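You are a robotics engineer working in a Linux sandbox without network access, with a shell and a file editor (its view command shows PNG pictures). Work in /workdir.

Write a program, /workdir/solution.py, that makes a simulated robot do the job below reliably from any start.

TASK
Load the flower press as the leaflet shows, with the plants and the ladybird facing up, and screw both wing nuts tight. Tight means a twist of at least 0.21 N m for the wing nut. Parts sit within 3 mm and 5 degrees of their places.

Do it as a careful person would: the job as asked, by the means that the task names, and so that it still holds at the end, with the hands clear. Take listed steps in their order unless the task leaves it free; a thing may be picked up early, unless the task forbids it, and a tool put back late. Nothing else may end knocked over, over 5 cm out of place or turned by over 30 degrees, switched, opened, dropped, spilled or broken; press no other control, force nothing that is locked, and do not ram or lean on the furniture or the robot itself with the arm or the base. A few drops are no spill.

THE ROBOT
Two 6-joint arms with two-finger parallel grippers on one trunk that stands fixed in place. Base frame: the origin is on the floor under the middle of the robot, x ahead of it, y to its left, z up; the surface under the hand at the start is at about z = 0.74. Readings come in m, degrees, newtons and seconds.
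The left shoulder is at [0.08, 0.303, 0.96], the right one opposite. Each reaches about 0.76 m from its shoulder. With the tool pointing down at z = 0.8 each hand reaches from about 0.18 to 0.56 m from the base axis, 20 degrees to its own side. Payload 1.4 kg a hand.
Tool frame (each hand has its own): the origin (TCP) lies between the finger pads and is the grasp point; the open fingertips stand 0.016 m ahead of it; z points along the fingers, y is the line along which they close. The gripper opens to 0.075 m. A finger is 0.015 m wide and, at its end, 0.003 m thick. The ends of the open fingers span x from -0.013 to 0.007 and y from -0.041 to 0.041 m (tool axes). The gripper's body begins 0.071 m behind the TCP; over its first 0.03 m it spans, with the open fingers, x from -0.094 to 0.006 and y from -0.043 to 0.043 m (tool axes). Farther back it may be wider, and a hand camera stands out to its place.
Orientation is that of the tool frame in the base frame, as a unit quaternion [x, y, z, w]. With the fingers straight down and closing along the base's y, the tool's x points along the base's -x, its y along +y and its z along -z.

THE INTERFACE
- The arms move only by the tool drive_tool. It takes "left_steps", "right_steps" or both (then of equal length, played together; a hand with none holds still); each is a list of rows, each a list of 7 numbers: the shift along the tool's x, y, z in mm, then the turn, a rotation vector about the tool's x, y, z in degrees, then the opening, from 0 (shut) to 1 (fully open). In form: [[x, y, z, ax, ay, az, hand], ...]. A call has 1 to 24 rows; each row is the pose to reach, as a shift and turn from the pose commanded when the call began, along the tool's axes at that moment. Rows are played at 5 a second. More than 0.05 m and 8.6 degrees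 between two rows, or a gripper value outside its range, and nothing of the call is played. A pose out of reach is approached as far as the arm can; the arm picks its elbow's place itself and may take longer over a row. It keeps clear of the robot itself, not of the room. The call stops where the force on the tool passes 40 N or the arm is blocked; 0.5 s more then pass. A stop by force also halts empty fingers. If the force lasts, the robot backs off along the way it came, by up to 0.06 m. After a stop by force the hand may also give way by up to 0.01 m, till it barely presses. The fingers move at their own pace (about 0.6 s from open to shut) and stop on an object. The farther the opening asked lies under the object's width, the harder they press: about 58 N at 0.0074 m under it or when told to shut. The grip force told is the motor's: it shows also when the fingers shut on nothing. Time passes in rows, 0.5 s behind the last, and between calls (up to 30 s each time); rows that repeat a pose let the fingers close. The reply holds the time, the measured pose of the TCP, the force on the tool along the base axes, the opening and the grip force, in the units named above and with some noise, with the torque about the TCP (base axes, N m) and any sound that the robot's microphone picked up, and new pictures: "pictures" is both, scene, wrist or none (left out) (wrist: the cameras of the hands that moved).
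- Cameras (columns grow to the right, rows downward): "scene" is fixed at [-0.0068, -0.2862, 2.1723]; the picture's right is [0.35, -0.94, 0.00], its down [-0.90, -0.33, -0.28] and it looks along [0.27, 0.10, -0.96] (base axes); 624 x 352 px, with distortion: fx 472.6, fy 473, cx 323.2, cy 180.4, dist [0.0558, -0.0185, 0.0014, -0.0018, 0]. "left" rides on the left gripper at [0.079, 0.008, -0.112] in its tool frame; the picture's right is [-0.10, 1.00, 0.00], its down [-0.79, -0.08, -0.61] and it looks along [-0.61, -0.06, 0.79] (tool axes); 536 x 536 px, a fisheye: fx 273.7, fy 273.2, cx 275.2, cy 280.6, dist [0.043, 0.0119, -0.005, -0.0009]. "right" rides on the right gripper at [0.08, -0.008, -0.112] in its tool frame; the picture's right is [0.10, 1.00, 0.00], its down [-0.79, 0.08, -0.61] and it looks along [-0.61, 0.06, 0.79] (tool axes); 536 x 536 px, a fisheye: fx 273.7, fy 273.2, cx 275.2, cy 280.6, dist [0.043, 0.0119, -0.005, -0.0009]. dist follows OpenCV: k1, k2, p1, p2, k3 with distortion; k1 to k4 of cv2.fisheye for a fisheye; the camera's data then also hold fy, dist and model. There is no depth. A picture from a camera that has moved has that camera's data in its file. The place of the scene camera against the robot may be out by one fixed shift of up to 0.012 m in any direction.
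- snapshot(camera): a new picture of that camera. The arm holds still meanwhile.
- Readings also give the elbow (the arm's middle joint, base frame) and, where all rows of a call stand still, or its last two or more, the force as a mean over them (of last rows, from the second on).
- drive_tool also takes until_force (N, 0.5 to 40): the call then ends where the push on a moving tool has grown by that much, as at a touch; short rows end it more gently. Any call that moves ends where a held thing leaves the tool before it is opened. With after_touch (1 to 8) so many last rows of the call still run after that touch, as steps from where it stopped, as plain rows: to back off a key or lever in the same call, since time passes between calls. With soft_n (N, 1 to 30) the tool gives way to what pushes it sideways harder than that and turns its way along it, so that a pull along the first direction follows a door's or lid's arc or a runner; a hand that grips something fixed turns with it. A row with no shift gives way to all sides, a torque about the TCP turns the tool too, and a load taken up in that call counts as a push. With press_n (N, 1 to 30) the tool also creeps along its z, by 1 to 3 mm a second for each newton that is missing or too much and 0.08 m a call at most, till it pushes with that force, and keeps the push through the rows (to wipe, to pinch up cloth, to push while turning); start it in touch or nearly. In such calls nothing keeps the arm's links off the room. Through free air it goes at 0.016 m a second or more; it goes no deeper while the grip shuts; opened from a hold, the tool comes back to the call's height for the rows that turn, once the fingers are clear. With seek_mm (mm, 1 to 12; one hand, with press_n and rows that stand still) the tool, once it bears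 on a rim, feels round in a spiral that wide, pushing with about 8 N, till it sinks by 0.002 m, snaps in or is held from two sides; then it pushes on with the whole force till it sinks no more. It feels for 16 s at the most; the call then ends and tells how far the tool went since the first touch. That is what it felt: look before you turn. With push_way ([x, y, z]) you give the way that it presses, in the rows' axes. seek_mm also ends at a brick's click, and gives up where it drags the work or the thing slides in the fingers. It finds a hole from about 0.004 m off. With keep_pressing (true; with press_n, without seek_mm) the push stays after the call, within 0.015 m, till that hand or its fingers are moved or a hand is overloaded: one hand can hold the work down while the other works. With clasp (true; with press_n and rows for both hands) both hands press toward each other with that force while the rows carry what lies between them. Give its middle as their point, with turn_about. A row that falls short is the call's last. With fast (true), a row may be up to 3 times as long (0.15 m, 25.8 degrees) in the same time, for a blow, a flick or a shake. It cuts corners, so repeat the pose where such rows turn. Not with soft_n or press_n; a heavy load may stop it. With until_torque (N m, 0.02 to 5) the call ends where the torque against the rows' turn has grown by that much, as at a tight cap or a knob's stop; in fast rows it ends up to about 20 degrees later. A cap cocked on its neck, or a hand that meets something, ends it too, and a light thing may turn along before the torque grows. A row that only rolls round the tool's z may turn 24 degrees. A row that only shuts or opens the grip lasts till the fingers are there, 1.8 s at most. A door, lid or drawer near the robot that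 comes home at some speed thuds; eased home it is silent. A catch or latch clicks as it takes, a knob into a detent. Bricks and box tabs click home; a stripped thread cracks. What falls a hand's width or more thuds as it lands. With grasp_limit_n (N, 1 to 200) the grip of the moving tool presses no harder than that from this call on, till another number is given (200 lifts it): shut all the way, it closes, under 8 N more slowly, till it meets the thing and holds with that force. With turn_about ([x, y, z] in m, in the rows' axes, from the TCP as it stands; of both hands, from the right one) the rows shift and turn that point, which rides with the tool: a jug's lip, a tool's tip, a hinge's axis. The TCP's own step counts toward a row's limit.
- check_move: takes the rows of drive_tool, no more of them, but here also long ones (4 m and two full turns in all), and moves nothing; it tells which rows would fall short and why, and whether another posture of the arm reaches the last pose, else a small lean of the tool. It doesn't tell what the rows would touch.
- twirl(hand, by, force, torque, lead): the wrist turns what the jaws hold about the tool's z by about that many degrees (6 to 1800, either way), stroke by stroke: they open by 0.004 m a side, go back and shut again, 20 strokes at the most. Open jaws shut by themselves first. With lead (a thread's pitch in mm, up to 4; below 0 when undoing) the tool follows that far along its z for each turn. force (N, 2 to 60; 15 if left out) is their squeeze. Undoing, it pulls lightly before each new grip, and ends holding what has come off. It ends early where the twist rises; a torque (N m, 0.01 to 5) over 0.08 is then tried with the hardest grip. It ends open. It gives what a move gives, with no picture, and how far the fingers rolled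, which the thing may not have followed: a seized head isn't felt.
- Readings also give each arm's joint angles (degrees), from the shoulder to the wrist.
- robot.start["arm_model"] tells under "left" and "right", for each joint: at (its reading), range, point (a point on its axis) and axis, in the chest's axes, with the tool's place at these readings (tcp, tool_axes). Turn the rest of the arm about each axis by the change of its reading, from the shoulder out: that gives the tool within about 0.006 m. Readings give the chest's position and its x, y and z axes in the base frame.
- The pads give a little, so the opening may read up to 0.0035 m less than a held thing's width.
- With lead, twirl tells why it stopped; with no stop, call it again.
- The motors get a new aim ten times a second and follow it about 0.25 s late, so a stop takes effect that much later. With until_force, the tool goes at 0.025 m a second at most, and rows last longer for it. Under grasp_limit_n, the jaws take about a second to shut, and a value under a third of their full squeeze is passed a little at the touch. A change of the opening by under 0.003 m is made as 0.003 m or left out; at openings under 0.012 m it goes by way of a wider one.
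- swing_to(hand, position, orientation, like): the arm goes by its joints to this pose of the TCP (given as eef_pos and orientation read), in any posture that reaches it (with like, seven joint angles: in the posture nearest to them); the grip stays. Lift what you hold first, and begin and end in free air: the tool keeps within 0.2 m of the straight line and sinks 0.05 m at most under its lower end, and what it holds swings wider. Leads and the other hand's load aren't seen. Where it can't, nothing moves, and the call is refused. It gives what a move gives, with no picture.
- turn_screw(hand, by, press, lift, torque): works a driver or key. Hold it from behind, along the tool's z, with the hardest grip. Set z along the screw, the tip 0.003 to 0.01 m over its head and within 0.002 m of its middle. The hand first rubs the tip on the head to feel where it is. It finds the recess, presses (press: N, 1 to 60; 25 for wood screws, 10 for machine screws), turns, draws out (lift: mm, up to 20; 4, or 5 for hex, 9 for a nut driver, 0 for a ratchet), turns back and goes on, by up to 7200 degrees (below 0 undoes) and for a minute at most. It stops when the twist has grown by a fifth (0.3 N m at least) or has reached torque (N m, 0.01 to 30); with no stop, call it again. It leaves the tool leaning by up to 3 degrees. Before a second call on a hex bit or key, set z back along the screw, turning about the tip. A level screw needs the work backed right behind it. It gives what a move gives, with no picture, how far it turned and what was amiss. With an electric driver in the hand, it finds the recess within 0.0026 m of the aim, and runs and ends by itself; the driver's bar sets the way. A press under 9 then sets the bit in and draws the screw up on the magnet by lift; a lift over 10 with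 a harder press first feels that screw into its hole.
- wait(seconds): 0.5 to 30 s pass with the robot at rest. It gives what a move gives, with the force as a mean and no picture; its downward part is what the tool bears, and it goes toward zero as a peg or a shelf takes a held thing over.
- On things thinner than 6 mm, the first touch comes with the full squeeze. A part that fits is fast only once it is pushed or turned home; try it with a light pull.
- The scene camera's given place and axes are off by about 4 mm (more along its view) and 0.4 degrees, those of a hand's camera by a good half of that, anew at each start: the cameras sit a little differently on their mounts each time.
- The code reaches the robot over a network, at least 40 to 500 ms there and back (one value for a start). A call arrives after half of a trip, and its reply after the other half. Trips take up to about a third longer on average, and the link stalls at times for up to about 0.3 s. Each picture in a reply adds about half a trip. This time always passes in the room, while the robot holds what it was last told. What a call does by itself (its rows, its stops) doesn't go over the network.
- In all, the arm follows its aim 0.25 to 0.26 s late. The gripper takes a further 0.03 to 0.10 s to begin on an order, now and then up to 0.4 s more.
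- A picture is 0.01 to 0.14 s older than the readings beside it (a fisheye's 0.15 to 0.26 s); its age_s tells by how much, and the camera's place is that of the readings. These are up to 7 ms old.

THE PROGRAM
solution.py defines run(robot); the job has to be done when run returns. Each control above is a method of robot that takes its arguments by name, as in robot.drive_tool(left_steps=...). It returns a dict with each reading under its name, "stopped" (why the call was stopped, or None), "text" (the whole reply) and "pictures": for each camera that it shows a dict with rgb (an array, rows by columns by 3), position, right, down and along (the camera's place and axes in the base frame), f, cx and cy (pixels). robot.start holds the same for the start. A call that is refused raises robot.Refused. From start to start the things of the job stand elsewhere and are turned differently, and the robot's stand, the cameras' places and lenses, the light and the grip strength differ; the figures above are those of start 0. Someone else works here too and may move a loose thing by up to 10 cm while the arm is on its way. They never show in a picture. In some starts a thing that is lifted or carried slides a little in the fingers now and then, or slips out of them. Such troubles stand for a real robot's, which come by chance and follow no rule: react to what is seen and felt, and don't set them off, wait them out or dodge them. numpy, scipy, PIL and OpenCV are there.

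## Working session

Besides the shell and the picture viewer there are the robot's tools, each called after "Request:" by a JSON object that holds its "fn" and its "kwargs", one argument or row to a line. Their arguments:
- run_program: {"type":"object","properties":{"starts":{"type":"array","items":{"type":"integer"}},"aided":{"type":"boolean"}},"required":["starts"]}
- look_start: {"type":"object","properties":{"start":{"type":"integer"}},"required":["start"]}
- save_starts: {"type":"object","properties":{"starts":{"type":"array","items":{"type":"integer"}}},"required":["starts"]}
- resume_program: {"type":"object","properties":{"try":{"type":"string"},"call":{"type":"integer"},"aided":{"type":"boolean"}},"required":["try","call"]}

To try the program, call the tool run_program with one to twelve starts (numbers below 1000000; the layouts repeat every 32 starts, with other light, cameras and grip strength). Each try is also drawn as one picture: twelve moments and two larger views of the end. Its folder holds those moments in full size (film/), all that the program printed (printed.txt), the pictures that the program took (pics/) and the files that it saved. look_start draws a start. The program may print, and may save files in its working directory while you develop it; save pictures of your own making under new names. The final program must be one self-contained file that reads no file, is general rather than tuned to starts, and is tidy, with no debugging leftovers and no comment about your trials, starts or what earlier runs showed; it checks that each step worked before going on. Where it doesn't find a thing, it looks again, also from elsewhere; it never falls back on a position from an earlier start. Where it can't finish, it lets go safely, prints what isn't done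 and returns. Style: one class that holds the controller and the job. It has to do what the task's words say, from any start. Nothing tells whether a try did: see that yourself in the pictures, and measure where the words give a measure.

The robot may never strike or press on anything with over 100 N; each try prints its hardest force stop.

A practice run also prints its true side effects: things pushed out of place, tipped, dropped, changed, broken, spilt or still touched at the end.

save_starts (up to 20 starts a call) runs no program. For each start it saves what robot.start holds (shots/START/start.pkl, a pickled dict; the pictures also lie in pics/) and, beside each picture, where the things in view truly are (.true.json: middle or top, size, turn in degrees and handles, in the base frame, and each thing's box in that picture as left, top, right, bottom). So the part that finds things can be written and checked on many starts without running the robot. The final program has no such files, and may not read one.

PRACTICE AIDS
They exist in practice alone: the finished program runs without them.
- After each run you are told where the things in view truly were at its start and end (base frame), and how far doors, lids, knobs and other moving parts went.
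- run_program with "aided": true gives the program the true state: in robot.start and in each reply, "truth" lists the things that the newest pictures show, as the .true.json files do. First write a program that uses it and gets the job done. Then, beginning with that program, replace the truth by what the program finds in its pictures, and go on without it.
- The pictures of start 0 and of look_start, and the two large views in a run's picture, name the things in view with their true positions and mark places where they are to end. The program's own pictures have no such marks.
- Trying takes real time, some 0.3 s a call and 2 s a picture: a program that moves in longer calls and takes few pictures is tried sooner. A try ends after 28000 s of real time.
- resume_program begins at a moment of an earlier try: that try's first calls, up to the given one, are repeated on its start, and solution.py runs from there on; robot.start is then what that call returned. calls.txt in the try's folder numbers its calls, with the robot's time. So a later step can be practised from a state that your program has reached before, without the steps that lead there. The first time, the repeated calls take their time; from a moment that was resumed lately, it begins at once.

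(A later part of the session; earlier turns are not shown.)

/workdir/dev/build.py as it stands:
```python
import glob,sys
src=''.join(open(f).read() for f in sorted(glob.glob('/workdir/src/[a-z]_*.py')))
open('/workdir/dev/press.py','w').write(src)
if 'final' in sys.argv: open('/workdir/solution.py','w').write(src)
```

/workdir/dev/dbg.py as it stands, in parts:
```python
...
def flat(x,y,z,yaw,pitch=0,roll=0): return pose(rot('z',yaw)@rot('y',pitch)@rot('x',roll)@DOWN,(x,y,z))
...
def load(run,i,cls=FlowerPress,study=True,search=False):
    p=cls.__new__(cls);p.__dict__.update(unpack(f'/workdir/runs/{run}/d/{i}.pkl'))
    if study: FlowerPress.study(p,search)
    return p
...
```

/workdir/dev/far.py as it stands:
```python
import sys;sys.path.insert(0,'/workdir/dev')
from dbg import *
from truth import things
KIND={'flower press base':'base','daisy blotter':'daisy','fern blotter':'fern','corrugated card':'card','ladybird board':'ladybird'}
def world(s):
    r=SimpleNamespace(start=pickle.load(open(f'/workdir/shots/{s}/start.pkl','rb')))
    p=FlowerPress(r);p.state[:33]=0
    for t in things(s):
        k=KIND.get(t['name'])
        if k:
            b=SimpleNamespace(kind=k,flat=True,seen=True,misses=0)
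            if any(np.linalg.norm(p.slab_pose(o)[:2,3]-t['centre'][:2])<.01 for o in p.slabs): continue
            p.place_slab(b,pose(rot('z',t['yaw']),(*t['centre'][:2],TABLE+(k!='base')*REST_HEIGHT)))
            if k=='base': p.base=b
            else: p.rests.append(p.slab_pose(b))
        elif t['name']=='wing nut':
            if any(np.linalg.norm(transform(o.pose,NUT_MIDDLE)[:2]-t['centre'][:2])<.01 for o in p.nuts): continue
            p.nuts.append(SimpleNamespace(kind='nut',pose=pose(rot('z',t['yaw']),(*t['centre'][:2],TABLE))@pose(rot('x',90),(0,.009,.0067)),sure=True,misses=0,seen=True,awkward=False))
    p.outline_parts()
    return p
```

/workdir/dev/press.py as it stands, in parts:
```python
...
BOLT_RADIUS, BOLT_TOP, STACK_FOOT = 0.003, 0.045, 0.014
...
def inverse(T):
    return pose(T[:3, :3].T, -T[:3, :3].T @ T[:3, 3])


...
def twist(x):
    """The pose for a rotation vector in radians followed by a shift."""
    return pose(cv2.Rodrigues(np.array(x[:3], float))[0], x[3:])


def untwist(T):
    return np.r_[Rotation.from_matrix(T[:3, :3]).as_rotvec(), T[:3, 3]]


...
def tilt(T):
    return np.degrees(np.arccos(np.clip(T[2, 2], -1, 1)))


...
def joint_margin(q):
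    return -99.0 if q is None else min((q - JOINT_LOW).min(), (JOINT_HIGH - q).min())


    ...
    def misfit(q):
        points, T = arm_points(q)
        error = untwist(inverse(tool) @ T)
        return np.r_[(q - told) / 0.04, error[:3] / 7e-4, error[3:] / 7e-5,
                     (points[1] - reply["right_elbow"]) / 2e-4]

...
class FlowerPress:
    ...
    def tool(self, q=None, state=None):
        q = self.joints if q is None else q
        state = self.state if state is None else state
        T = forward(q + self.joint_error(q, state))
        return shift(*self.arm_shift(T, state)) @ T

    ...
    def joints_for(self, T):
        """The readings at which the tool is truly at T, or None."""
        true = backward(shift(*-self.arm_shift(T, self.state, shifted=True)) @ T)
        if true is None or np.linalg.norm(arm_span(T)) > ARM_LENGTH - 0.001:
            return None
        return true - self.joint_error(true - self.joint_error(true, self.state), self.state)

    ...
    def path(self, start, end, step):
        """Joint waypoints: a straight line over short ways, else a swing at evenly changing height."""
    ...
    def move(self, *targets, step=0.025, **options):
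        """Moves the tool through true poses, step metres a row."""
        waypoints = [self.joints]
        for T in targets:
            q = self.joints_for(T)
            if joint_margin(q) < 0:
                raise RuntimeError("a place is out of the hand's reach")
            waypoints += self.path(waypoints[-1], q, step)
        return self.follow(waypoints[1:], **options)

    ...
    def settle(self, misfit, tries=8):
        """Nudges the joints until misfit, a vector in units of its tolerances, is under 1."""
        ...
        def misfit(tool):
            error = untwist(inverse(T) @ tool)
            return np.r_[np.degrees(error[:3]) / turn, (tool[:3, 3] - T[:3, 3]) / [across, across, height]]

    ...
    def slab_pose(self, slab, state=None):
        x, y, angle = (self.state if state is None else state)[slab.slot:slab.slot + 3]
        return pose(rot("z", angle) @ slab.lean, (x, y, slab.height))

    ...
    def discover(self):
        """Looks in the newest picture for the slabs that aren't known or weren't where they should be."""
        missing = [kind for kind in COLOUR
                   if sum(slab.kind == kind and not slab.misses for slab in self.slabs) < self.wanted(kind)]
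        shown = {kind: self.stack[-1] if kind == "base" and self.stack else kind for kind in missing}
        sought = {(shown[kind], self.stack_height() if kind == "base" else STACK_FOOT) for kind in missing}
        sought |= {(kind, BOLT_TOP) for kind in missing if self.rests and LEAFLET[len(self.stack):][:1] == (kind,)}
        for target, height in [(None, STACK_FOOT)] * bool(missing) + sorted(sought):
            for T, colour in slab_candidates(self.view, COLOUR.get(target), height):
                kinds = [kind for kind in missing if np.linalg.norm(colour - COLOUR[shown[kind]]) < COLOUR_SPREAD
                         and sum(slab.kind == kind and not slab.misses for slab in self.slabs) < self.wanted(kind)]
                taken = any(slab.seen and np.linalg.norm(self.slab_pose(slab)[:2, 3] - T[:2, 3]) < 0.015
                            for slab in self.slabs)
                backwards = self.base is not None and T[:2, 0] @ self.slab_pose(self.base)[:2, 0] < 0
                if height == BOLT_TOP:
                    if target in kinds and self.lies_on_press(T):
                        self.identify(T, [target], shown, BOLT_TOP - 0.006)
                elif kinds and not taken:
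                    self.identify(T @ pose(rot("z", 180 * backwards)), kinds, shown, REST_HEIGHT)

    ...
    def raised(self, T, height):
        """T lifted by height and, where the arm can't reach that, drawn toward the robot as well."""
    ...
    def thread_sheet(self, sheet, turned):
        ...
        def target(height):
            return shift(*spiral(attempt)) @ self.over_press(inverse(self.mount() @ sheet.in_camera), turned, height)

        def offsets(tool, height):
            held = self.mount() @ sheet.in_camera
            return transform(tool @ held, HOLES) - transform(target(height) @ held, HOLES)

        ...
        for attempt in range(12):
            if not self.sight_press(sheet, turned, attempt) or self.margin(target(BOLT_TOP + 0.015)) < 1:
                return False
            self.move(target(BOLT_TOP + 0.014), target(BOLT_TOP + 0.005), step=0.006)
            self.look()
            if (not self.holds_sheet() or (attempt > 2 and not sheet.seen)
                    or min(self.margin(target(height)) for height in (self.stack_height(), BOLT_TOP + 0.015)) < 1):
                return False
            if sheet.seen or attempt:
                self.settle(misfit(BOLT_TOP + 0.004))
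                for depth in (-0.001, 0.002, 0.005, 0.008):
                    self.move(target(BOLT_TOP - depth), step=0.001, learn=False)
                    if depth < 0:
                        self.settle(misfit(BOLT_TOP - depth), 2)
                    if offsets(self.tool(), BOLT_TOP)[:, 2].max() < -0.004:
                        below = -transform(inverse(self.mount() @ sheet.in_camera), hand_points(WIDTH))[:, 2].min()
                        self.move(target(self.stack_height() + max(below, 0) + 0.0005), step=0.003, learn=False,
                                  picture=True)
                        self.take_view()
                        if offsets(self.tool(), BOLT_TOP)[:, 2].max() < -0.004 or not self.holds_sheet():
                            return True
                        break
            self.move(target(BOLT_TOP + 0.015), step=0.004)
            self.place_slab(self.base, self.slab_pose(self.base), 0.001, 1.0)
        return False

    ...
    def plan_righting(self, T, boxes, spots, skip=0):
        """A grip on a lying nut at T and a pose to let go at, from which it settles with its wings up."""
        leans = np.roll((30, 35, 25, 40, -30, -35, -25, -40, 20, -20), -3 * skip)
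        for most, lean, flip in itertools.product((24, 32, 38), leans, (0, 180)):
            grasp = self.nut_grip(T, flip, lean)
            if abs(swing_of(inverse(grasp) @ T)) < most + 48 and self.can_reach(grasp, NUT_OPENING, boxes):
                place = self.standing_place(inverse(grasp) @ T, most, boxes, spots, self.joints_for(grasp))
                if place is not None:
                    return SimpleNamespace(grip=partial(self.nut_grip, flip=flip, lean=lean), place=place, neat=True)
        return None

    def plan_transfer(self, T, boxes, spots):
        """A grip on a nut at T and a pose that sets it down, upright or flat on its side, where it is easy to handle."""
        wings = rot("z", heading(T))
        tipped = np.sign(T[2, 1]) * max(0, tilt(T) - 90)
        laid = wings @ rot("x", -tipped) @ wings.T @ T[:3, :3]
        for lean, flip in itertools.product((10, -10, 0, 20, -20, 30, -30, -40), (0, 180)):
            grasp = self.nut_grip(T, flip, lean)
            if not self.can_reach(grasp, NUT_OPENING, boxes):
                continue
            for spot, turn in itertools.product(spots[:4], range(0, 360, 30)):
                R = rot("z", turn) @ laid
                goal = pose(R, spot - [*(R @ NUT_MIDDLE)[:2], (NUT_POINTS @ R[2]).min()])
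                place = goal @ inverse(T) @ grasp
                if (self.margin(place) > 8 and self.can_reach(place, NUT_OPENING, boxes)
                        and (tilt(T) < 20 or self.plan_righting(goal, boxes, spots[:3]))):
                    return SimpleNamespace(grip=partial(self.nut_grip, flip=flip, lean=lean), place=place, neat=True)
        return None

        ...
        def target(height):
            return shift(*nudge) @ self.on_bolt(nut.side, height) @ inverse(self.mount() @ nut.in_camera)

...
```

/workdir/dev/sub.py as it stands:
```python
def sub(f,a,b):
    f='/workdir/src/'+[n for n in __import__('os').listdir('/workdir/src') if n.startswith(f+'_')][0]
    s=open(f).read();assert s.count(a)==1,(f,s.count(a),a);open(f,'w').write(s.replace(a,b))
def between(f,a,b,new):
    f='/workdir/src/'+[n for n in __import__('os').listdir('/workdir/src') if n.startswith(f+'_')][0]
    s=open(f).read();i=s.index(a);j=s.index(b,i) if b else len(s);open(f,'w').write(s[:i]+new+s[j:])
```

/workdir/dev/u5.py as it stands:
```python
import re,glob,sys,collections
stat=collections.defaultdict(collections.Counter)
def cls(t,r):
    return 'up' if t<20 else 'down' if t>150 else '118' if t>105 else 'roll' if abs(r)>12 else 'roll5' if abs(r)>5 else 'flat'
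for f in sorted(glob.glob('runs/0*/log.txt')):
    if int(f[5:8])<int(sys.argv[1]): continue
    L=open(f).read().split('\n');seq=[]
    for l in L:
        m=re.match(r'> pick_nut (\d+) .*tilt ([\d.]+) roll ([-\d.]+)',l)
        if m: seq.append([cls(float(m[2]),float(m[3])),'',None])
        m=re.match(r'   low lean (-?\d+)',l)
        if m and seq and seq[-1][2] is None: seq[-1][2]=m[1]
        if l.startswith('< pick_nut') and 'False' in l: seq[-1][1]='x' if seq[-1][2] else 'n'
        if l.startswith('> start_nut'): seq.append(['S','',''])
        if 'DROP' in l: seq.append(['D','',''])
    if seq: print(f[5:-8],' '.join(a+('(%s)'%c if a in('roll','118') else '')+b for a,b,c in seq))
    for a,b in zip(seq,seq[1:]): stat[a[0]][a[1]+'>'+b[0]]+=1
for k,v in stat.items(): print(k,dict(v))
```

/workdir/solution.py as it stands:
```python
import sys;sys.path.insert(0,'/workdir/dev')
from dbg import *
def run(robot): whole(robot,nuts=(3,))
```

```bash
cd /workdir && sed -n 1,75p src/a_geometry.py; grep -n "def swing_of" -A8 src/*.py; grep -n "NUT_PARTS" -B22 -A4 src/a_geometry.py | sed -n 1,60p
```

```text
"""Loads the flower press with the right hand and screws its two wing nuts tight.

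The hand's camera finds every part. Its pictures also calibrate the arm, whose readings are
several degrees off, and every step is checked in a new picture before the next one begins.
Lengths are in metres, angles in degrees, poses are 4 x 4 matrices in the base frame.
"""
import itertools
from functools import partial
from types import SimpleNamespace

import cv2
import numpy as np
from scipy.spatial.transform import Rotation

# The parts. A slab's frame lies in the middle of its underside, with x through both holes.
TABLE = 0.74
LENGTH, WIDTH = 0.165, 0.054
HOLE_X, HOLE_RADIUS = 0.068, 0.00375
HOLES = np.array([(-HOLE_X, 0, 0), (HOLE_X, 0, 0)])
BOLT_RADIUS, BOLT_TOP, STACK_FOOT = 0.003, 0.045, 0.014
REST_HEIGHT = 0.012
THICKNESS = {"base": 0.012, "daisy": 0.003, "fern": 0.003, "card": 0.004, "ladybird": 0.009}
LEAFLET = ("daisy", "card", "fern", "card", "ladybird")
NAMES = {"base": "press", "daisy": "daisy blotter", "fern": "fern blotter", "card": "corrugated card",
         "ladybird": "ladybird board"}
# Points of the table to look at: x, y, distance, turn of the hand, lean of the hand.
SURVEY = ((0.40, -0.30, 0.32, 0, 0), (0.44, -0.50, 0.30, -30, 10), (0.52, -0.30, 0.32, 0, 20),
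          (0.46, -0.08, 0.30, 30, 10), (0.36, -0.28, 0.30, 70, 0), (0.36, -0.32, 0.30, -70, 0))
# Colours as (log R/G, log B/G) against the grey table.
COLOUR = {"base": (0.29, -0.354), "daisy": (-0.18, 0.14), "fern": (0.285, 0.04),
          "card": (0.215, -0.245), "ladybird": (0.158, -0.295)}
COLOUR_SPREAD = 0.17
# The round leaves printed on the ladybird board, with the ladybird's head toward -x.
LEAVES, LEAF_RADIUS = [(-0.04827 + 0.01986 * k, -0.0141 * (-1) ** k) for k in range(6)], 0.0056
# A wing nut's frame lies under its hub, with x along the wings. WING is one wing's outline in x and z.
HUB_RADIUS, HUB_HEIGHT, WING_SPAN, WING_GRIP = 0.0067, 0.0082, 0.032, 0.013
WING = np.array([(6.1, 0.9), (9.8, 2.5), (16.25, 10.8), (15.85, 15.5), (14.35, 17.6), (11.3, 17.8), (9.1, 16.7),
                 (5.5, 8.3)]) / 1000
NUT_PARTS = [np.array([(HUB_RADIUS * np.cos(a), HUB_RADIUS * np.sin(a), z)
                       for a in np.arange(16) * np.pi / 8 for z in (0, HUB_HEIGHT)]),
             *(np.array([(side * x, y, z) for x, z in WING for y in (-0.00117, 0.00117)]) for side in (-1, 1))]
NUT_POINTS, NUT_MIDDLE = np.concatenate(NUT_PARTS), np.array([0, 0, 0.009])

# The right arm.
ARM_FOOT = np.array([0.06, -0.3, 0.96])
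ARM_LENGTH = 0.5162
WRIST_TO_TCP = np.array([0.044, 0.0, 0.1663])
JOINT_LOW = np.array([-148.0, -88.0, 20.0, -88.0, 2.0, -118.0])
JOINT_HIGH = np.array([173.0, 118.0, 175.0, 88.0, 178.0, 118.0])
FLANGE = np.array([[0.0, 0, 1], [0, 1, 0], [-1, 0, 0]])
DOWN = np.diag([-1.0, 1, -1])
FULL_OPENING = 0.075
FINGERTIP = 0.016
TIP_CORNERS = np.array([(-0.013, 0, FINGERTIP), (0.005, 0, FINGERTIP)])
SHEET_OPENING, SHEET_SQUEEZE = 0.067, 15
NUT_OPENING, NUT_SQUEEZE = 0.046, 30
STROKE_OPENING, STROKE_SQUEEZE = 0.044, 60
# Pressing down on a nut keeps the press from turning with it: forces in N, the twist asked for in N m.
LIGHT_PRESS, RUN_PRESS, TIGHT_PRESS, TIGHT = 4, 18, 29, 0.21
# The least that the wrist's own friction adds to a twist, and over how many steps a tight nut must bear it.
WRIST_FRICTION, HARD_STEPS = 0.08, 7
# A nut that rests on the board seems, by its shadow, to lie this much lower.
GAUGE_SINK = 0.0008
# Leaning by this much puts the wrist right over a nut, so that the arm stays still while the hand turns.
SCREW_LEAN = -15
# The joints' stiffness in N m per degree.
STIFFNESS = np.array([1.4, 1.4, 1.4, 0.7, 0.175, 0.175])


# ---------------------------------------------------------------- poses and kinematics

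def rot(axis, angle):
    c, s = np.cos(np.radians(angle)), np.sin(np.radians(angle))
    if axis == "x":
        return np.array([[1, 0, 0], [0, c, -s], [0, s, c]])
src/a_geometry.py:126:def swing_of(in_tool):
src/a_geometry.py-127-    """The lean of the hand at which a nut that lies so in it is upright."""
src/a_geometry.py-128-    return np.degrees(np.arctan2(in_tool[0, 2], -in_tool[2, 2]))
src/a_geometry.py-129-
src/a_geometry.py-130-
src/a_geometry.py-131-def wrap(angle, period=360.0):
src/a_geometry.py-132-    return (angle + period / 2) % period - period / 2
src/a_geometry.py-133-
src/a_geometry.py-134-
17-LENGTH, WIDTH = 0.165, 0.054
18-HOLE_X, HOLE_RADIUS = 0.068, 0.00375
19-HOLES = np.array([(-HOLE_X, 0, 0), (HOLE_X, 0, 0)])
20-BOLT_RADIUS, BOLT_TOP, STACK_FOOT = 0.003, 0.045, 0.014
21-REST_HEIGHT = 0.012
22-THICKNESS = {"base": 0.012, "daisy": 0.003, "fern": 0.003, "card": 0.004, "ladybird": 0.009}
23-LEAFLET = ("daisy", "card", "fern", "card", "ladybird")
24-NAMES = {"base": "press", "daisy": "daisy blotter", "fern": "fern blotter", "card": "corrugated card",
25-         "ladybird": "ladybird board"}
26-# Points of the table to look at: x, y, distance, turn of the hand, lean of the hand.
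27-SURVEY = ((0.40, -0.30, 0.32, 0, 0), (0.44, -0.50, 0.30, -30, 10), (0.52, -0.30, 0.32, 0, 20),
28-          (0.46, -0.08, 0.30, 30, 10), (0.36, -0.28, 0.30, 70, 0), (0.36, -0.32, 0.30, -70, 0))
29-# Colours as (log R/G, log B/G) against the grey table.
30-COLOUR = {"base": (0.29, -0.354), "daisy": (-0.18, 0.14), "fern": (0.285, 0.04),
31-          "card": (0.215, -0.245), "ladybird": (0.158, -0.295)}
32-COLOUR_SPREAD = 0.17
33-# The round leaves printed on the ladybird board, with the ladybird's head toward -x.
34-LEAVES, LEAF_RADIUS = [(-0.04827 + 0.01986 * k, -0.0141 * (-1) ** k) for k in range(6)], 0.0056
35-# A wing nut's frame lies under its hub, with x along the wings. WING is one wing's outline in x and z.
36-HUB_RADIUS, HUB_HEIGHT, WING_SPAN, WING_GRIP = 0.0067, 0.0082, 0.032, 0.013
37-WING = np.array([(6.1, 0.9), (9.8, 2.5), (16.25, 10.8), (15.85, 15.5), (14.35, 17.6), (11.3, 17.8), (9.1, 16.7),
38-                 (5.5, 8.3)]) / 1000
39:NUT_PARTS = [np.array([(HUB_RADIUS * np.cos(a), HUB_RADIUS * np.sin(a), z)
40-                       for a in np.arange(16) * np.pi / 8 for z in (0, HUB_HEIGHT)]),
41-             *(np.array([(side * x, y, z) for x, z in WING for y in (-0.00117, 0.00117)]) for side in (-1, 1))]
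42:NUT_POINTS, NUT_MIDDLE = np.concatenate(NUT_PARTS), np.array([0, 0, 0.009])
43-
44-# The right arm.
45-ARM_FOOT = np.array([0.06, -0.3, 0.96])
46-ARM_LENGTH = 0.5162
```

```bash
cd /workdir && python dev/u5.py 38 | cut -c1-230
```

```text
038_start100 D D D
038_start101 D D D
038_start105 flat up S
038_start114 flat up S flatn 118(-40) up S
038_start127 flat up S
038_start87 flat up S
038_start91 flat up S flat up S
038_start96 D D D D D
038_start97 D D D D
038_start98 D D D D D
038_start99 D D D D
042_start128 flat D roll5 D roll(-30)x up S roll(-20) D 118(0) 118(-40) up S D 118(None)n 118(-10) 118(10) 118(10) roll(20) 118(40)x roll(30)x 118(0) 118(35) up S
042_start129 118(None)n flat D flat D roll(None)n 118(-40) up S roll(-10) D flatn roll(-19) D roll(10) roll(-25)x up S
042_start130 flat D flat up S D up S 118(0) D 118(10) 118(10) roll(10) 118(10) 118(10) roll(-30)x 118(0) 118(40) up S D up S
042_start131 flat up S D 118(35) up S D 118(-40) up S flat D roll(10) roll(-30)x roll(10) roll(-25)x up S D
042_start135 roll(30) up S flat up S
042_start137 flatn 118(-35) up S flat roll(25) up S
042_start150 flat up S flat up S
042_start156 flat up S
043_start163 flat up S D 118(10) roll(25)x 118(10) D flat roll(20)x 118(40)x roll(-20) up S down down down down down down down down down down down down down down down down down down down down down down down down down down down dow
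043_start164 flatx roll(-10)x 118(-10) roll(10) roll(-25)x roll(-25)x roll5x 118(0) 118(-40) roll(None)n flat roll(10) roll(20)x 118(10) roll(20) up S 118(10) roll(30)x up S
043_start165 flat up S flatn flatx 118(40) up S
043_start166 flat up S flat up S
043_start168 flat up S flat up S
043_start170 flat roll(None)n flatn roll(10)x 118(-10) 118(10) 118(35)x roll(0) roll(-30) roll(25)x up S 118(-40) up S
043_start171 flat up S flat up S
043_start172 flat roll(20) flat up S downn roll(None)n flatx up S
043_start178 roll5 up S roll5 up S
043_start183 flat up S flat up S
043_start188 roll5 up S flat up S
D {'>D': 18, '>roll5': 1, '>roll': 4, '>118': 6, '>flat': 4, '>up': 2}
flat {'>up': 24, 'n>118': 2, '>D': 5, 'n>roll': 2, '>roll': 5, 'x>roll': 1, 'n>flat': 1, 'x>118': 1, 'x>up': 1}
up {'>S': 49}
S {'>flat': 12, '>roll': 2, '>D': 7, '>118': 3, '>down': 2, '>roll5': 1}
118 {'>up': 10, '>118': 10, 'n>118': 1, '>roll': 8, 'x>roll': 3, 'n>flat': 1, '>D': 2}
roll5 {'>D': 1, 'x>118': 1, '>up': 3}
roll {'x>up': 5, '>D': 3, '>118': 2, 'x>118': 7, 'n>118': 1, '>roll': 7, 'x>roll': 2, '>up': 4, 'x>roll5': 1, 'n>flat': 3, '>flat': 1}
down {'>down': 29, 'n>roll': 1}
```

```bash
cd /workdir && cat > dev/u6.py <<'E'
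import re,glob,sys,collections
rows=[]
for f in sorted(glob.glob('runs/0*/log.txt')):
    if int(f[5:8])<int(sys.argv[1]): continue
    L=open(f).read().split('\n');cur=None
    for l in L:
        m=re.match(r'> pick_nut (\d+) .*tilt ([\d.]+) roll ([-\d.]+)',l)
        if m:
            if cur and 'put' in cur: rows.append((abs(cur['put'][0]-cur['put'][1]),f[5:-8],cur,float(m[2]),float(m[3])))
            cur={'c':m[1],'t':float(m[2]),'r':float(m[3])}
        m=re.match(r'   low lean (-?\d+) miss \S+ \S+ (\S+) (?:hand (\S+) (\S+) s(-?\d+))?',l)
        if m and cur is not None:
            if m[3]: cur['put']=(int(m[1]),int(m[5]),m[2],m[3],m[4])
            else: cur['pick']=(m[1],m[2])
for d,f,c,t,r in sorted(rows,key=lambda r:r[0]):
    if d<150: print(d,f[9:],c['c'],'t%.0f r%.0f'%(c['t'],c['r']),'pick',*c['pick'],'put',*c['put'],'-> %.0f %.0f'%(t,r))
E
python dev/u6.py 38
```

```text
9 171 152 t88 r2 pick 30 0.8 put -48 -57 1.9 -6.7 12.5 -> 1 0
10 150 189 t90 r-2 pick 30 -2.6 put -48 -58 -1.1 -5.7 10.1 -> 0 0
10 171 300 t90 r-1 pick 30 0.8 put -48 -58 1.7 -7.5 12.1 -> 1 1
11 91 193 t88 r-4 pick 30 -2.3 put -48 -59 1.7 -5.7 9.7 -> 0 0
12 114 244 t85 r3 pick 30 -1.4 put -45 -57 1.5 -5.6 10.0 -> 0 0
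12 135 354 t94 r-2 pick -30 1.6 put 45 57 3.0 -2.9 15.7 -> 1 -0
12 165 156 t86 r-0 pick 30 -2.0 put -45 -57 2.0 -4.7 10.1 -> 0 0
12 178 179 t94 r-6 pick 30 -2.8 put -48 -60 1.6 -5.0 9.4 -> 1 1
13 135 186 t90 r-23 pick 30 -2.1 put -48 -61 0.8 -7.0 9.7 -> 1 0
13 137 460 t89 r-19 pick 25 -0.1 put -48 -61 2.2 -6.5 10.8 -> 0 -0
14 163 143 t90 r2 pick 25 0.1 put -48 -62 3.2 -3.8 13.0 -> 0 -0
15 131 135 t89 r3 pick 25 0.1 put -48 -63 1.1 -2.4 12.9 -> 1 1
15 170 283 t90 r18 pick -30 1.2 put 45 60 11.3 3.3 10.8 -> 89 -18
15 172 198 t90 r-4 pick 40 -0.9 put -39 -54 0.2 -6.6 11.9 -> 1 -0
16 91 357 t90 r2 pick 25 0.4 put -48 -64 1.4 -7.1 11.2 -> 1 0
16 166 154 t88 r-1 pick -30 2.4 put 45 61 7.6 0.2 13.7 -> 0 -0
16 166 387 t88 r2 pick -30 1.4 put 45 61 3.7 -3.0 14.0 -> 0 -0
16 168 286 t89 r-0 pick 20 1.4 put -48 -64 1.9 -4.2 13.2 -> 1 -1
16 188 291 t87 r-0 pick -30 1.4 put 45 61 6.2 -1.1 12.8 -> 1 0
17 105 406 t89 r0 pick -30 1.0 put 45 62 3.1 -4.0 14.5 -> 2 -2
17 168 141 t89 r2 pick -30 1.1 put 45 62 3.4 -3.0 16.9 -> 0 0
18 127 540 t88 r0 pick -30 3.7 put 45 63 8.3 -0.2 15.0 -> 1 -0
18 87 148 t90 r-2 pick -30 3.9 put 45 63 2.2 -2.8 16.7 -> 1 -1
18 183 161 t89 r0 pick -30 4.0 put 45 63 -1.4 -7.6 19.6 -> 1 -0
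20 156 165 t88 r4 pick 20 0.1 put -48 -68 2.3 -5.6 11.3 -> 1 0
20 183 313 t89 r2 pick 20 -1.4 put -48 -68 2.6 -4.6 10.0 -> 0 0
21 164 374 t89 r18 pick 20 -1.3 put -48 -69 -0.0 -6.9 9.4 -> 0 0
21 188 134 t95 r7 pick 20 -1.0 put -48 -69 0.5 -4.5 10.6 -> 0 -0
22 150 346 t91 r-2 pick 20 2.9 put -48 -70 -0.4 -0.3 17.9 -> 0 0
26 163 272 t88 r-19 pick -20 4.4 put 45 71 9.4 0.3 14.6 -> 0 0
27 165 329 t118 r-2 pick 40 0.2 put -48 -75 1.1 -10.3 13.3 -> 1 0
28 130 336 t88 r1 pick -30 4.1 put 45 73 3.5 -2.5 18.6 -> 1 -1
28 130 659 t119 r0 pick 40 0.6 put -48 -76 2.4 -10.3 14.1 -> 0 0
28 178 345 t93 r-5 pick -30 1.5 put 45 73 -1.7 -4.7 16.7 -> 1 -1
33 170 481 t120 r2 pick -40 1.8 put 45 78 5.7 2.4 15.0 -> 0 0
34 114 419 t118 r-0 pick -40 1.9 put 45 79 6.6 3.0 14.4 -> 1 -1
34 128 359 t118 r1 pick -40 3.9 put 45 79 11.3 5.1 15.2 -> 1 -1
34 131 169 t118 r1 pick 35 -0.7 put -48 -82 2.0 -7.5 14.7 -> 1 0
34 131 207 t120 r4 pick -40 3.1 put 45 79 8.7 2.5 16.6 -> 1 0
35 128 524 t119 r-0 pick 35 -1.2 put -48 -83 2.9 -9.9 11.9 -> 1 -0
35 129 203 t118 r-3 pick -40 2.0 put 45 80 10.9 2.8 14.9 -> 0 -0
38 137 257 t117 r1 pick -35 2.1 put 45 83 8.3 2.1 16.2 -> 0 0
85 128 409 t119 r-0 pick -10 2.1 put -39 -124 0.5 -3.2 15.3 -> 120 -1
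85 130 609 t118 r0 pick 10 1.3 put 38 123 1.0 -5.1 13.9 -> 91 16
85 137 442 t91 r1 pick -10 2.9 put -11 -96 -2.0 -1.9 14.0 -> 89 -19
86 128 429 t120 r-1 pick 10 0.4 put 40 126 1.2 -4.0 13.9 -> 119 1
86 130 538 t119 r-1 pick 10 2.1 put -19 -105 0.8 -5.5 14.5 -> 116 -1
86 130 589 t119 r-0 pick 10 0.7 put 39 125 1.4 -4.2 14.1 -> 118 0
86 170 224 t120 r-1 pick 10 -0.1 put 40 126 0.3 -5.2 13.6 -> 119 2
87 128 449 t119 r1 pick 10 0.3 put 39 126 0.1 -4.4 13.6 -> 89 -19
88 129 433 t91 r-13 pick 10 -0.8 put 9 -79 0.5 -6.3 9.7 -> 89 -16
88 164 300 t90 r1 pick -10 -0.9 put -10 -98 1.5 -4.9 9.5 -> 89 -18
88 170 200 t119 r-2 pick -10 -0.2 put -39 -127 1.9 -5.3 14.4 -> 120 -1
89 163 179 t115 r-0 pick 10 2.2 put 35 124 1.3 -3.5 15.2 -> 89 -20
89 164 355 t118 r1 pick 10 -0.2 put -17 -106 0.6 -2.5 13.4 -> 89 18
89 164 523 t119 r-1 pick 10 0.6 put -19 -108 0.1 -2.3 15.0 -> 89 -18
89 170 160 t90 r3 pick -10 0.5 put -10 -99 0.8 -4.8 10.8 -> 89 -18
89 170 260 t89 r14 pick 0 3.4 put 0 89 1.5 0.5 14.5 -> 90 18
89 172 164 t90 r-2 pick 10 -0.1 put 10 -79 0.5 -2.2 11.3 -> 90 -18
90 130 557 t116 r-1 pick 10 1.6 put -16 -106 0.9 -4.8 14.7 -> 89 18
90 131 424 t90 r17 pick 10 1.1 put 10 100 0.5 -5.0 11.0 -> 89 18
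90 163 228 t89 r2 pick -10 1.7 put -10 -100 1.8 -1.8 12.7 -> 90 17
90 164 198 t89 r-17 pick 10 -0.5 put 10 100 0.4 -6.4 9.3 -> 90 -18
91 164 322 t89 r-18 pick 10 -1.0 put 10 -81 0.5 -5.8 9.3 -> 89 -18
96 164 182 t118 r0 pick -10 2.6 put -38 -134 -1.4 1.0 18.1 -> 89 -17
118 128 507 t118 r0 pick 0 -0.0 put 0 118 0.4 -0.3 14.1 -> 119 -0
118 164 265 t120 r2 pick 0 0.5 put 0 118 0.2 -0.3 14.5 -> 119 2
119 130 643 t119 r0 pick 0 0.1 put 0 119 1.0 -0.3 14.9 -> 119 0
134 128 341 t119 r1 pick 0 0.6 put 0 -134 -0.4 -5.3 14.8 -> 118 1
```

```bash
cd /workdir && cat > /tmp/e1.py <<'E'
import sys;sys.path.insert(0,'/workdir/dev')
from sub import *
sub('f','''        """A grip on a lying nut at T and a pose to let go at, from which it settles with its wings up."""
        leans = np.roll((30, 35, 25, 40, -30, -35, -25, -40, 20, -20), -3 * skip)
        for most, lean, flip in itertools.product((24, 32, 38), leans, (0, 180)):
''','''        """A grip on a lying nut at T and a pose to let go at, from which it settles with its wings up.

        A wing tip that lies on the table is caught only by a fingertip that stands nearly flat.
        """
        leans, limits = (30, 35, 25, 40, -30, -35, -25, -40, 20, -20, 15, -15, 10, -10), (24, 32, 38)
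        if abs(T[2, 0]) > 0.2:
            leans, limits = (10, -10, 15, -15), (38,)
        for most, lean, flip in itertools.product(limits, np.roll(leans, -3 * skip), (0, 180)):
''')
sub('f','''np.sign(T[2, 1]) * max(0, tilt(T) - 90)''','''np.copysign(np.clip(tilt(T) - 90, 0, 65), T[2, 1])''')
sub('c','''        """Moves the tool through true poses, step metres a row."""
        waypoints = [self.joints]
        for T in targets:
            q = self.joints_for(T)
            if joint_margin(q) < 0:
                raise RuntimeError("a place is out of the hand's reach")
            waypoints += self.path(waypoints[-1], q, step)
''','''        """Moves the tool through true poses, or as far toward each as it can, step metres a row."""
        waypoints = [self.joints]
        for T in targets:
            back = untwist(inverse(T) @ self.tool(waypoints[-1]))
            goals = (self.joints_for(T @ twist(share * back)) for share in np.arange(0, 1, 0.05))
            q = next((q for q in goals if joint_margin(q) >= 0), waypoints[-1])
            waypoints += self.path(waypoints[-1], q, step)
''')
sub('e','''            if sheet.seen or attempt:
                self.settle(misfit(BOLT_TOP + 0.004))''','''            above = target(BOLT_TOP + 0.015)
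            if sheet.seen or attempt:
                self.settle(misfit(BOLT_TOP + 0.004))''')
sub('e','''            self.move(target(BOLT_TOP + 0.015), step=0.004)
''','''            self.move(above, self.raised(above, max(0, -offsets(above, BOLT_TOP + 0.01)[:, 2].min())), step=0.004)
''')
E
python /tmp/e1.py && python dev/build.py; ls shots | head -50 | tr '\n' ' '; python - <<'E'
import json,glob
for s in range(32):
    f=glob.glob(f'/workdir/shots/{s}/pics/*scene.true.json')
    if not f: continue
    d=json.load(open(f[0]));d=d if isinstance(d,list) else d.get('things',d)
    print(s,' '.join('%s %.0f'%(t['name'][:5],t['yaw']) for t in d if t['name'] in('flower press base','daisy blotter','fern blotter','ladybird board')))
E
```

```text
0 1 10 11 12 13 14 15 16 17 18 19 2 20 21 22 23 24 25 26 27 28 29 3 30 31 4 5 6 7 8 9 0 flowe 166 daisy -100 fern  -79 ladyb -100
1 flowe 7 daisy -82 fern  -94 ladyb -82
2 flowe -87 daisy -106 fern  -92 ladyb -106
3 flowe -177 daisy -102 fern  -108 ladyb -102
4 flowe 72 daisy -73 fern  -83 ladyb -73
5 flowe -132 daisy -79 fern  -60 ladyb -79
6 flowe 12 daisy -100 fern  -52 ladyb -100
7 flowe -154 daisy -90 fern  -101 ladyb -90
8 flowe -7 daisy -96 fern  -101 ladyb -96
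9 flowe -180 daisy -76 fern  -76 ladyb -76
10 flowe 89 daisy -74 fern  -102 ladyb -74
11 flowe -88 daisy -60 fern  -67 ladyb -60
12 flowe -57 daisy -98 fern  -85 ladyb -98
13 flowe -99 daisy -85 fern  -100 ladyb -85
14 flowe -120 daisy -66 fern  -110 ladyb -66
15 flowe -164 daisy -68 fern  -87 ladyb -68
16 flowe 177 daisy -89 fern  -90 ladyb -89
17 flowe 12 daisy -93 fern  -91 ladyb -93
18 flowe 178 daisy -111 fern  -111 ladyb -111
19 flowe -128 daisy -93 fern  -84 ladyb -93
20 flowe -45 daisy -94 fern  -93 ladyb -94
21 flowe -172 daisy -90 fern  -109 ladyb -90
22 flowe 78 daisy -81 fern  -96 ladyb -81
23 flowe 150 daisy -105 fern  -94 ladyb -105
24 flowe -140 daisy -84 fern  -58 ladyb -84
25 flowe 7 daisy -82 fern  -120 ladyb -82
26 flowe -17 daisy -114 fern  -112 ladyb -114
27 flowe 8 daisy -94 fern  -82 ladyb -94
28 flowe -134 daisy -99 fern  -89 ladyb -99
29 flowe -90 daisy -86 fern  -92 ladyb -86
30 flowe 102 daisy -107 fern  -77 ladyb -107
31 flowe -178 daisy -65 fern  -85 ladyb -65
```

```bash
cd /workdir && cat > /tmp/e2.py <<'E'
import sys;sys.path.insert(0,'/workdir/dev')
from sub import *
sub('c','''                backwards = self.base is not None and T[:2, 0] @ self.slab_pose(self.base)[:2, 0] < 0
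''','''                known = "base" in kinds and self.base is not None
                backwards = T[:2, 0] @ (self.slab_pose(self.base)[:2, 0] if known else (0, -1)) < 0
''')
E
python /tmp/e2.py && python dev/build.py; cat dev/far2.py | head -60; cat src/d_survey.py
```

```text
import sys;sys.path.insert(0,'/workdir/dev')
from far import *
from multiprocessing import Pool
def fake(p,log):
    def slide_sheet(b,push):
        d=(push.end-push.start)[:3,3];d*=(1-.008/np.linalg.norm(d))*(.6 if push.press else 1);T=p.slab_pose(b)
        if not b.flat: T=pose(rot('z',heading(T)),(*T[:2,3],TABLE))
        p.place_slab(b,shift(*d)@T);b.flat=True;log.append('%s%.0f(o%.0f)'%('drag' if push.press else '>',1e3*np.linalg.norm(d),1e3*push.opening))
    def carry_sheet(b,grip,place):
        T=place@inverse(grip);h=TABLE+REST_HEIGHT*any(np.linalg.norm((r-T)[:2,3])<.005 for r in p.rests);p.place_slab(b,pose(rot('z',heading(T)),(*T[:2,3],h)));b.flat=True
        log.append('carry %s a%.0f to %.0f %.0f %.0f h%.0f'%(b.kind,grip[0,3]*1e3,*T[:2,3]*1e3,h*1e3,heading(T)))
    p.slide_sheet,p.carry_sheet=slide_sheet,carry_sheet
def solve(p,b):
    log=[];fake(p,log);f=0
    for i in range(6):
        T=p.slab_pose(b);pl=p.plan_sheet(b,T)
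        if pl is not None and pl.strain<=7: break
        log.append('r%.2f %s'%(reach_of(T[:3,3]),'NONE' if pl is None else '%.0f'%pl.strain))
        if not p.free_sheet(b,pl is None,f): log.append('stuck');break
        f+=pl is None
    return pl,' '.join(log)
def one(s):
    p=world(s);out=[];p.choose_way_round()
    for k in LEAFLET:
        b=min([b for b in p.slabs if b.kind==k],key=lambda b:p.slab_pose(b)[1,3]);pl,t=solve(p,b)
        if t or pl.strain>4 or (pl.turned!=p.turned and k!='card'): out.append(k[:4]+' '+t+(' FAIL' if pl is None else ' s%.0f%s'%(pl.strain,'T'*(pl.turned!=p.turned and k!='card'))))
        p.forget(b);p.stack.append(k)
    t=''
    for n in p.nuts:
        boxes=p.obstacles(n);sp=p.free_spots(n,boxes)
        for f in (0,180):
            T=n.pose@shift(z=.009)@pose(rot('y',f))@shift(z=-.009)
            t+='R' if p.plan_righting(T,boxes,sp) else 'T' if p.plan_transfer(T,boxes,sp) else 'FAIL'
    return '%d %s %s'%(s,t,' | '.join(out))
if __name__=='__main__':
    for l in Pool(2).imap(one,[int(a) for a in sys.argv[1:]] or range(32)): print(l)
    def watch_pose(self, point, distance, turn=0.0, lean=0.0):
        """A reachable tool pose from which a point shows well clear of the fingers, or None."""
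        for farther, extra, swing in itertools.product((0, 0.04, 0.08), (0, 10, 20, 30, 40), (0, 30, -30)):
            sight = transform(self.mount(), (distance + farther) * rot("x", 22)[:, 2])
            R = rot("z", bearing(point) + turn + swing) @ rot("y", -lean - extra) @ DOWN
            T = pose(R, np.asarray(point) - R @ sight)
            if self.margin(T) > 6 and T[2, 3] > TABLE + 0.08 and self.clearance(T, FULL_OPENING, []) > 0:
                return T
        return None

    def park_left_hand(self):
        if self.reply["left_eef_pos"][1] < 0.3:
            self.take_reply(self.robot.swing_to(hand="left", position=[0.3, 0.36, 0.98], orientation=[0, 1, 0, 0]))

    def watch(self, x, y, distance=0.3, turn=0.0, lean=0.0):
        T = self.watch_pose((x, y, TABLE), distance, turn, lean)
        if T is not None:
            self.travel(T)
            self.look(search=True)

    def search(self, found, *likely):
        """Looks at likely places from several sides, then all over the table, until found() gives something."""
        views = [(*place, distance, turn, 0) for distance, turn in ((0.24, 0), (0.28, 60), (0.28, -60)) for place in likely]
        places = sorted((self.slab_pose(slab)[:2, 3] for slab in self.slabs), key=lambda place: -place[0] - place[1])
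        views += [(*place, 0.28, 0, 0) for place in places[::2]]
        closer = [(x, y, 0.24, turn, 0) for x, turn in ((0.3, 0), (0.45, 40), (0.6, -20)) for y in (-0.55, -0.3, -0.05)]
        for view in (*views, *SURVEY, *closer):
            if found():
                break
            self.watch(*view)
        return found()

    def outline_parts(self):
        """Notes where parts have lain: the table surely reaches that far, and the leaflet stands behind them all."""
        parts = [transform(self.slab_pose(slab), slab_points(2)) for slab in self.slabs]
        parts += [transform(nut.pose, NUT_POINTS) for nut in self.nuts if nut.sure]
        points = np.vstack([np.concatenate(parts)[:, :2], *self.table_corners])
        self.table_corners = points.min(0), points.max(0)
        self.leaflet_foot = points[:, 0].max() + 0.03

    def watch_stretched(self):
        """Looks at the farthest slab with the elbow as straight as can be, which shows the arm's shift."""
        point = max((self.slab_pose(slab)[:3, 3] for slab in self.slabs), key=reach_of)
        views = [self.watch_pose(point, distance, 0, lean) for distance in (0.24, 0.27, 0.3) for lean in (-10, -5)]
        views = [T for T in views if T is not None]
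        if views:
            self.travel(min(views, key=lambda T: self.joints_for(T)[2]))
            self.look(search=True)

    def survey(self):
        """Finds the parts, and from them the racks."""
        def all_slabs():
            return all(sum(slab.kind == kind for slab in self.slabs) >= self.wanted(kind) for kind in COLOUR)

        for view in SURVEY[:4]:
            self.watch(*view)
        self.find_slabs("base")
        self.outline_parts()
        self.watch_stretched()
        self.search(lambda: all_slabs() and sum(nut.sure and not nut.misses for nut in self.nuts) >= 2)
        self.outline_parts()
        self.rests = [self.slab_pose(slab) for slab in self.slabs if slab.height > TABLE + REST_HEIGHT / 2]

    def on_table(self, points, room):
        """Whether points lie so far within the parts' outline, and so surely on the table."""
        (low, high), points = self.table_corners, np.asarray(points)[..., :2]
        return ((points > low + room) & (points < high - room)).all()

    def find_press(self, turn=0.0):
        """Looks at the press from close by, and searches for it if it isn't there."""
        near = self.slab_pose(self.base)[:2, 3]
        self.watch(*near, 0.2, turn)
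        if not self.search(lambda: self.base.seen, near):
            raise RuntimeError("the press can't be found")

    def find_slabs(self, kind, *likely):
        slabs = self.search(lambda: [slab for slab in self.slabs if slab.kind == kind and slab.misses < 2], *likely)
        if not slabs:
            raise RuntimeError("the %s can't be found" % NAMES[kind])
        return slabs
```

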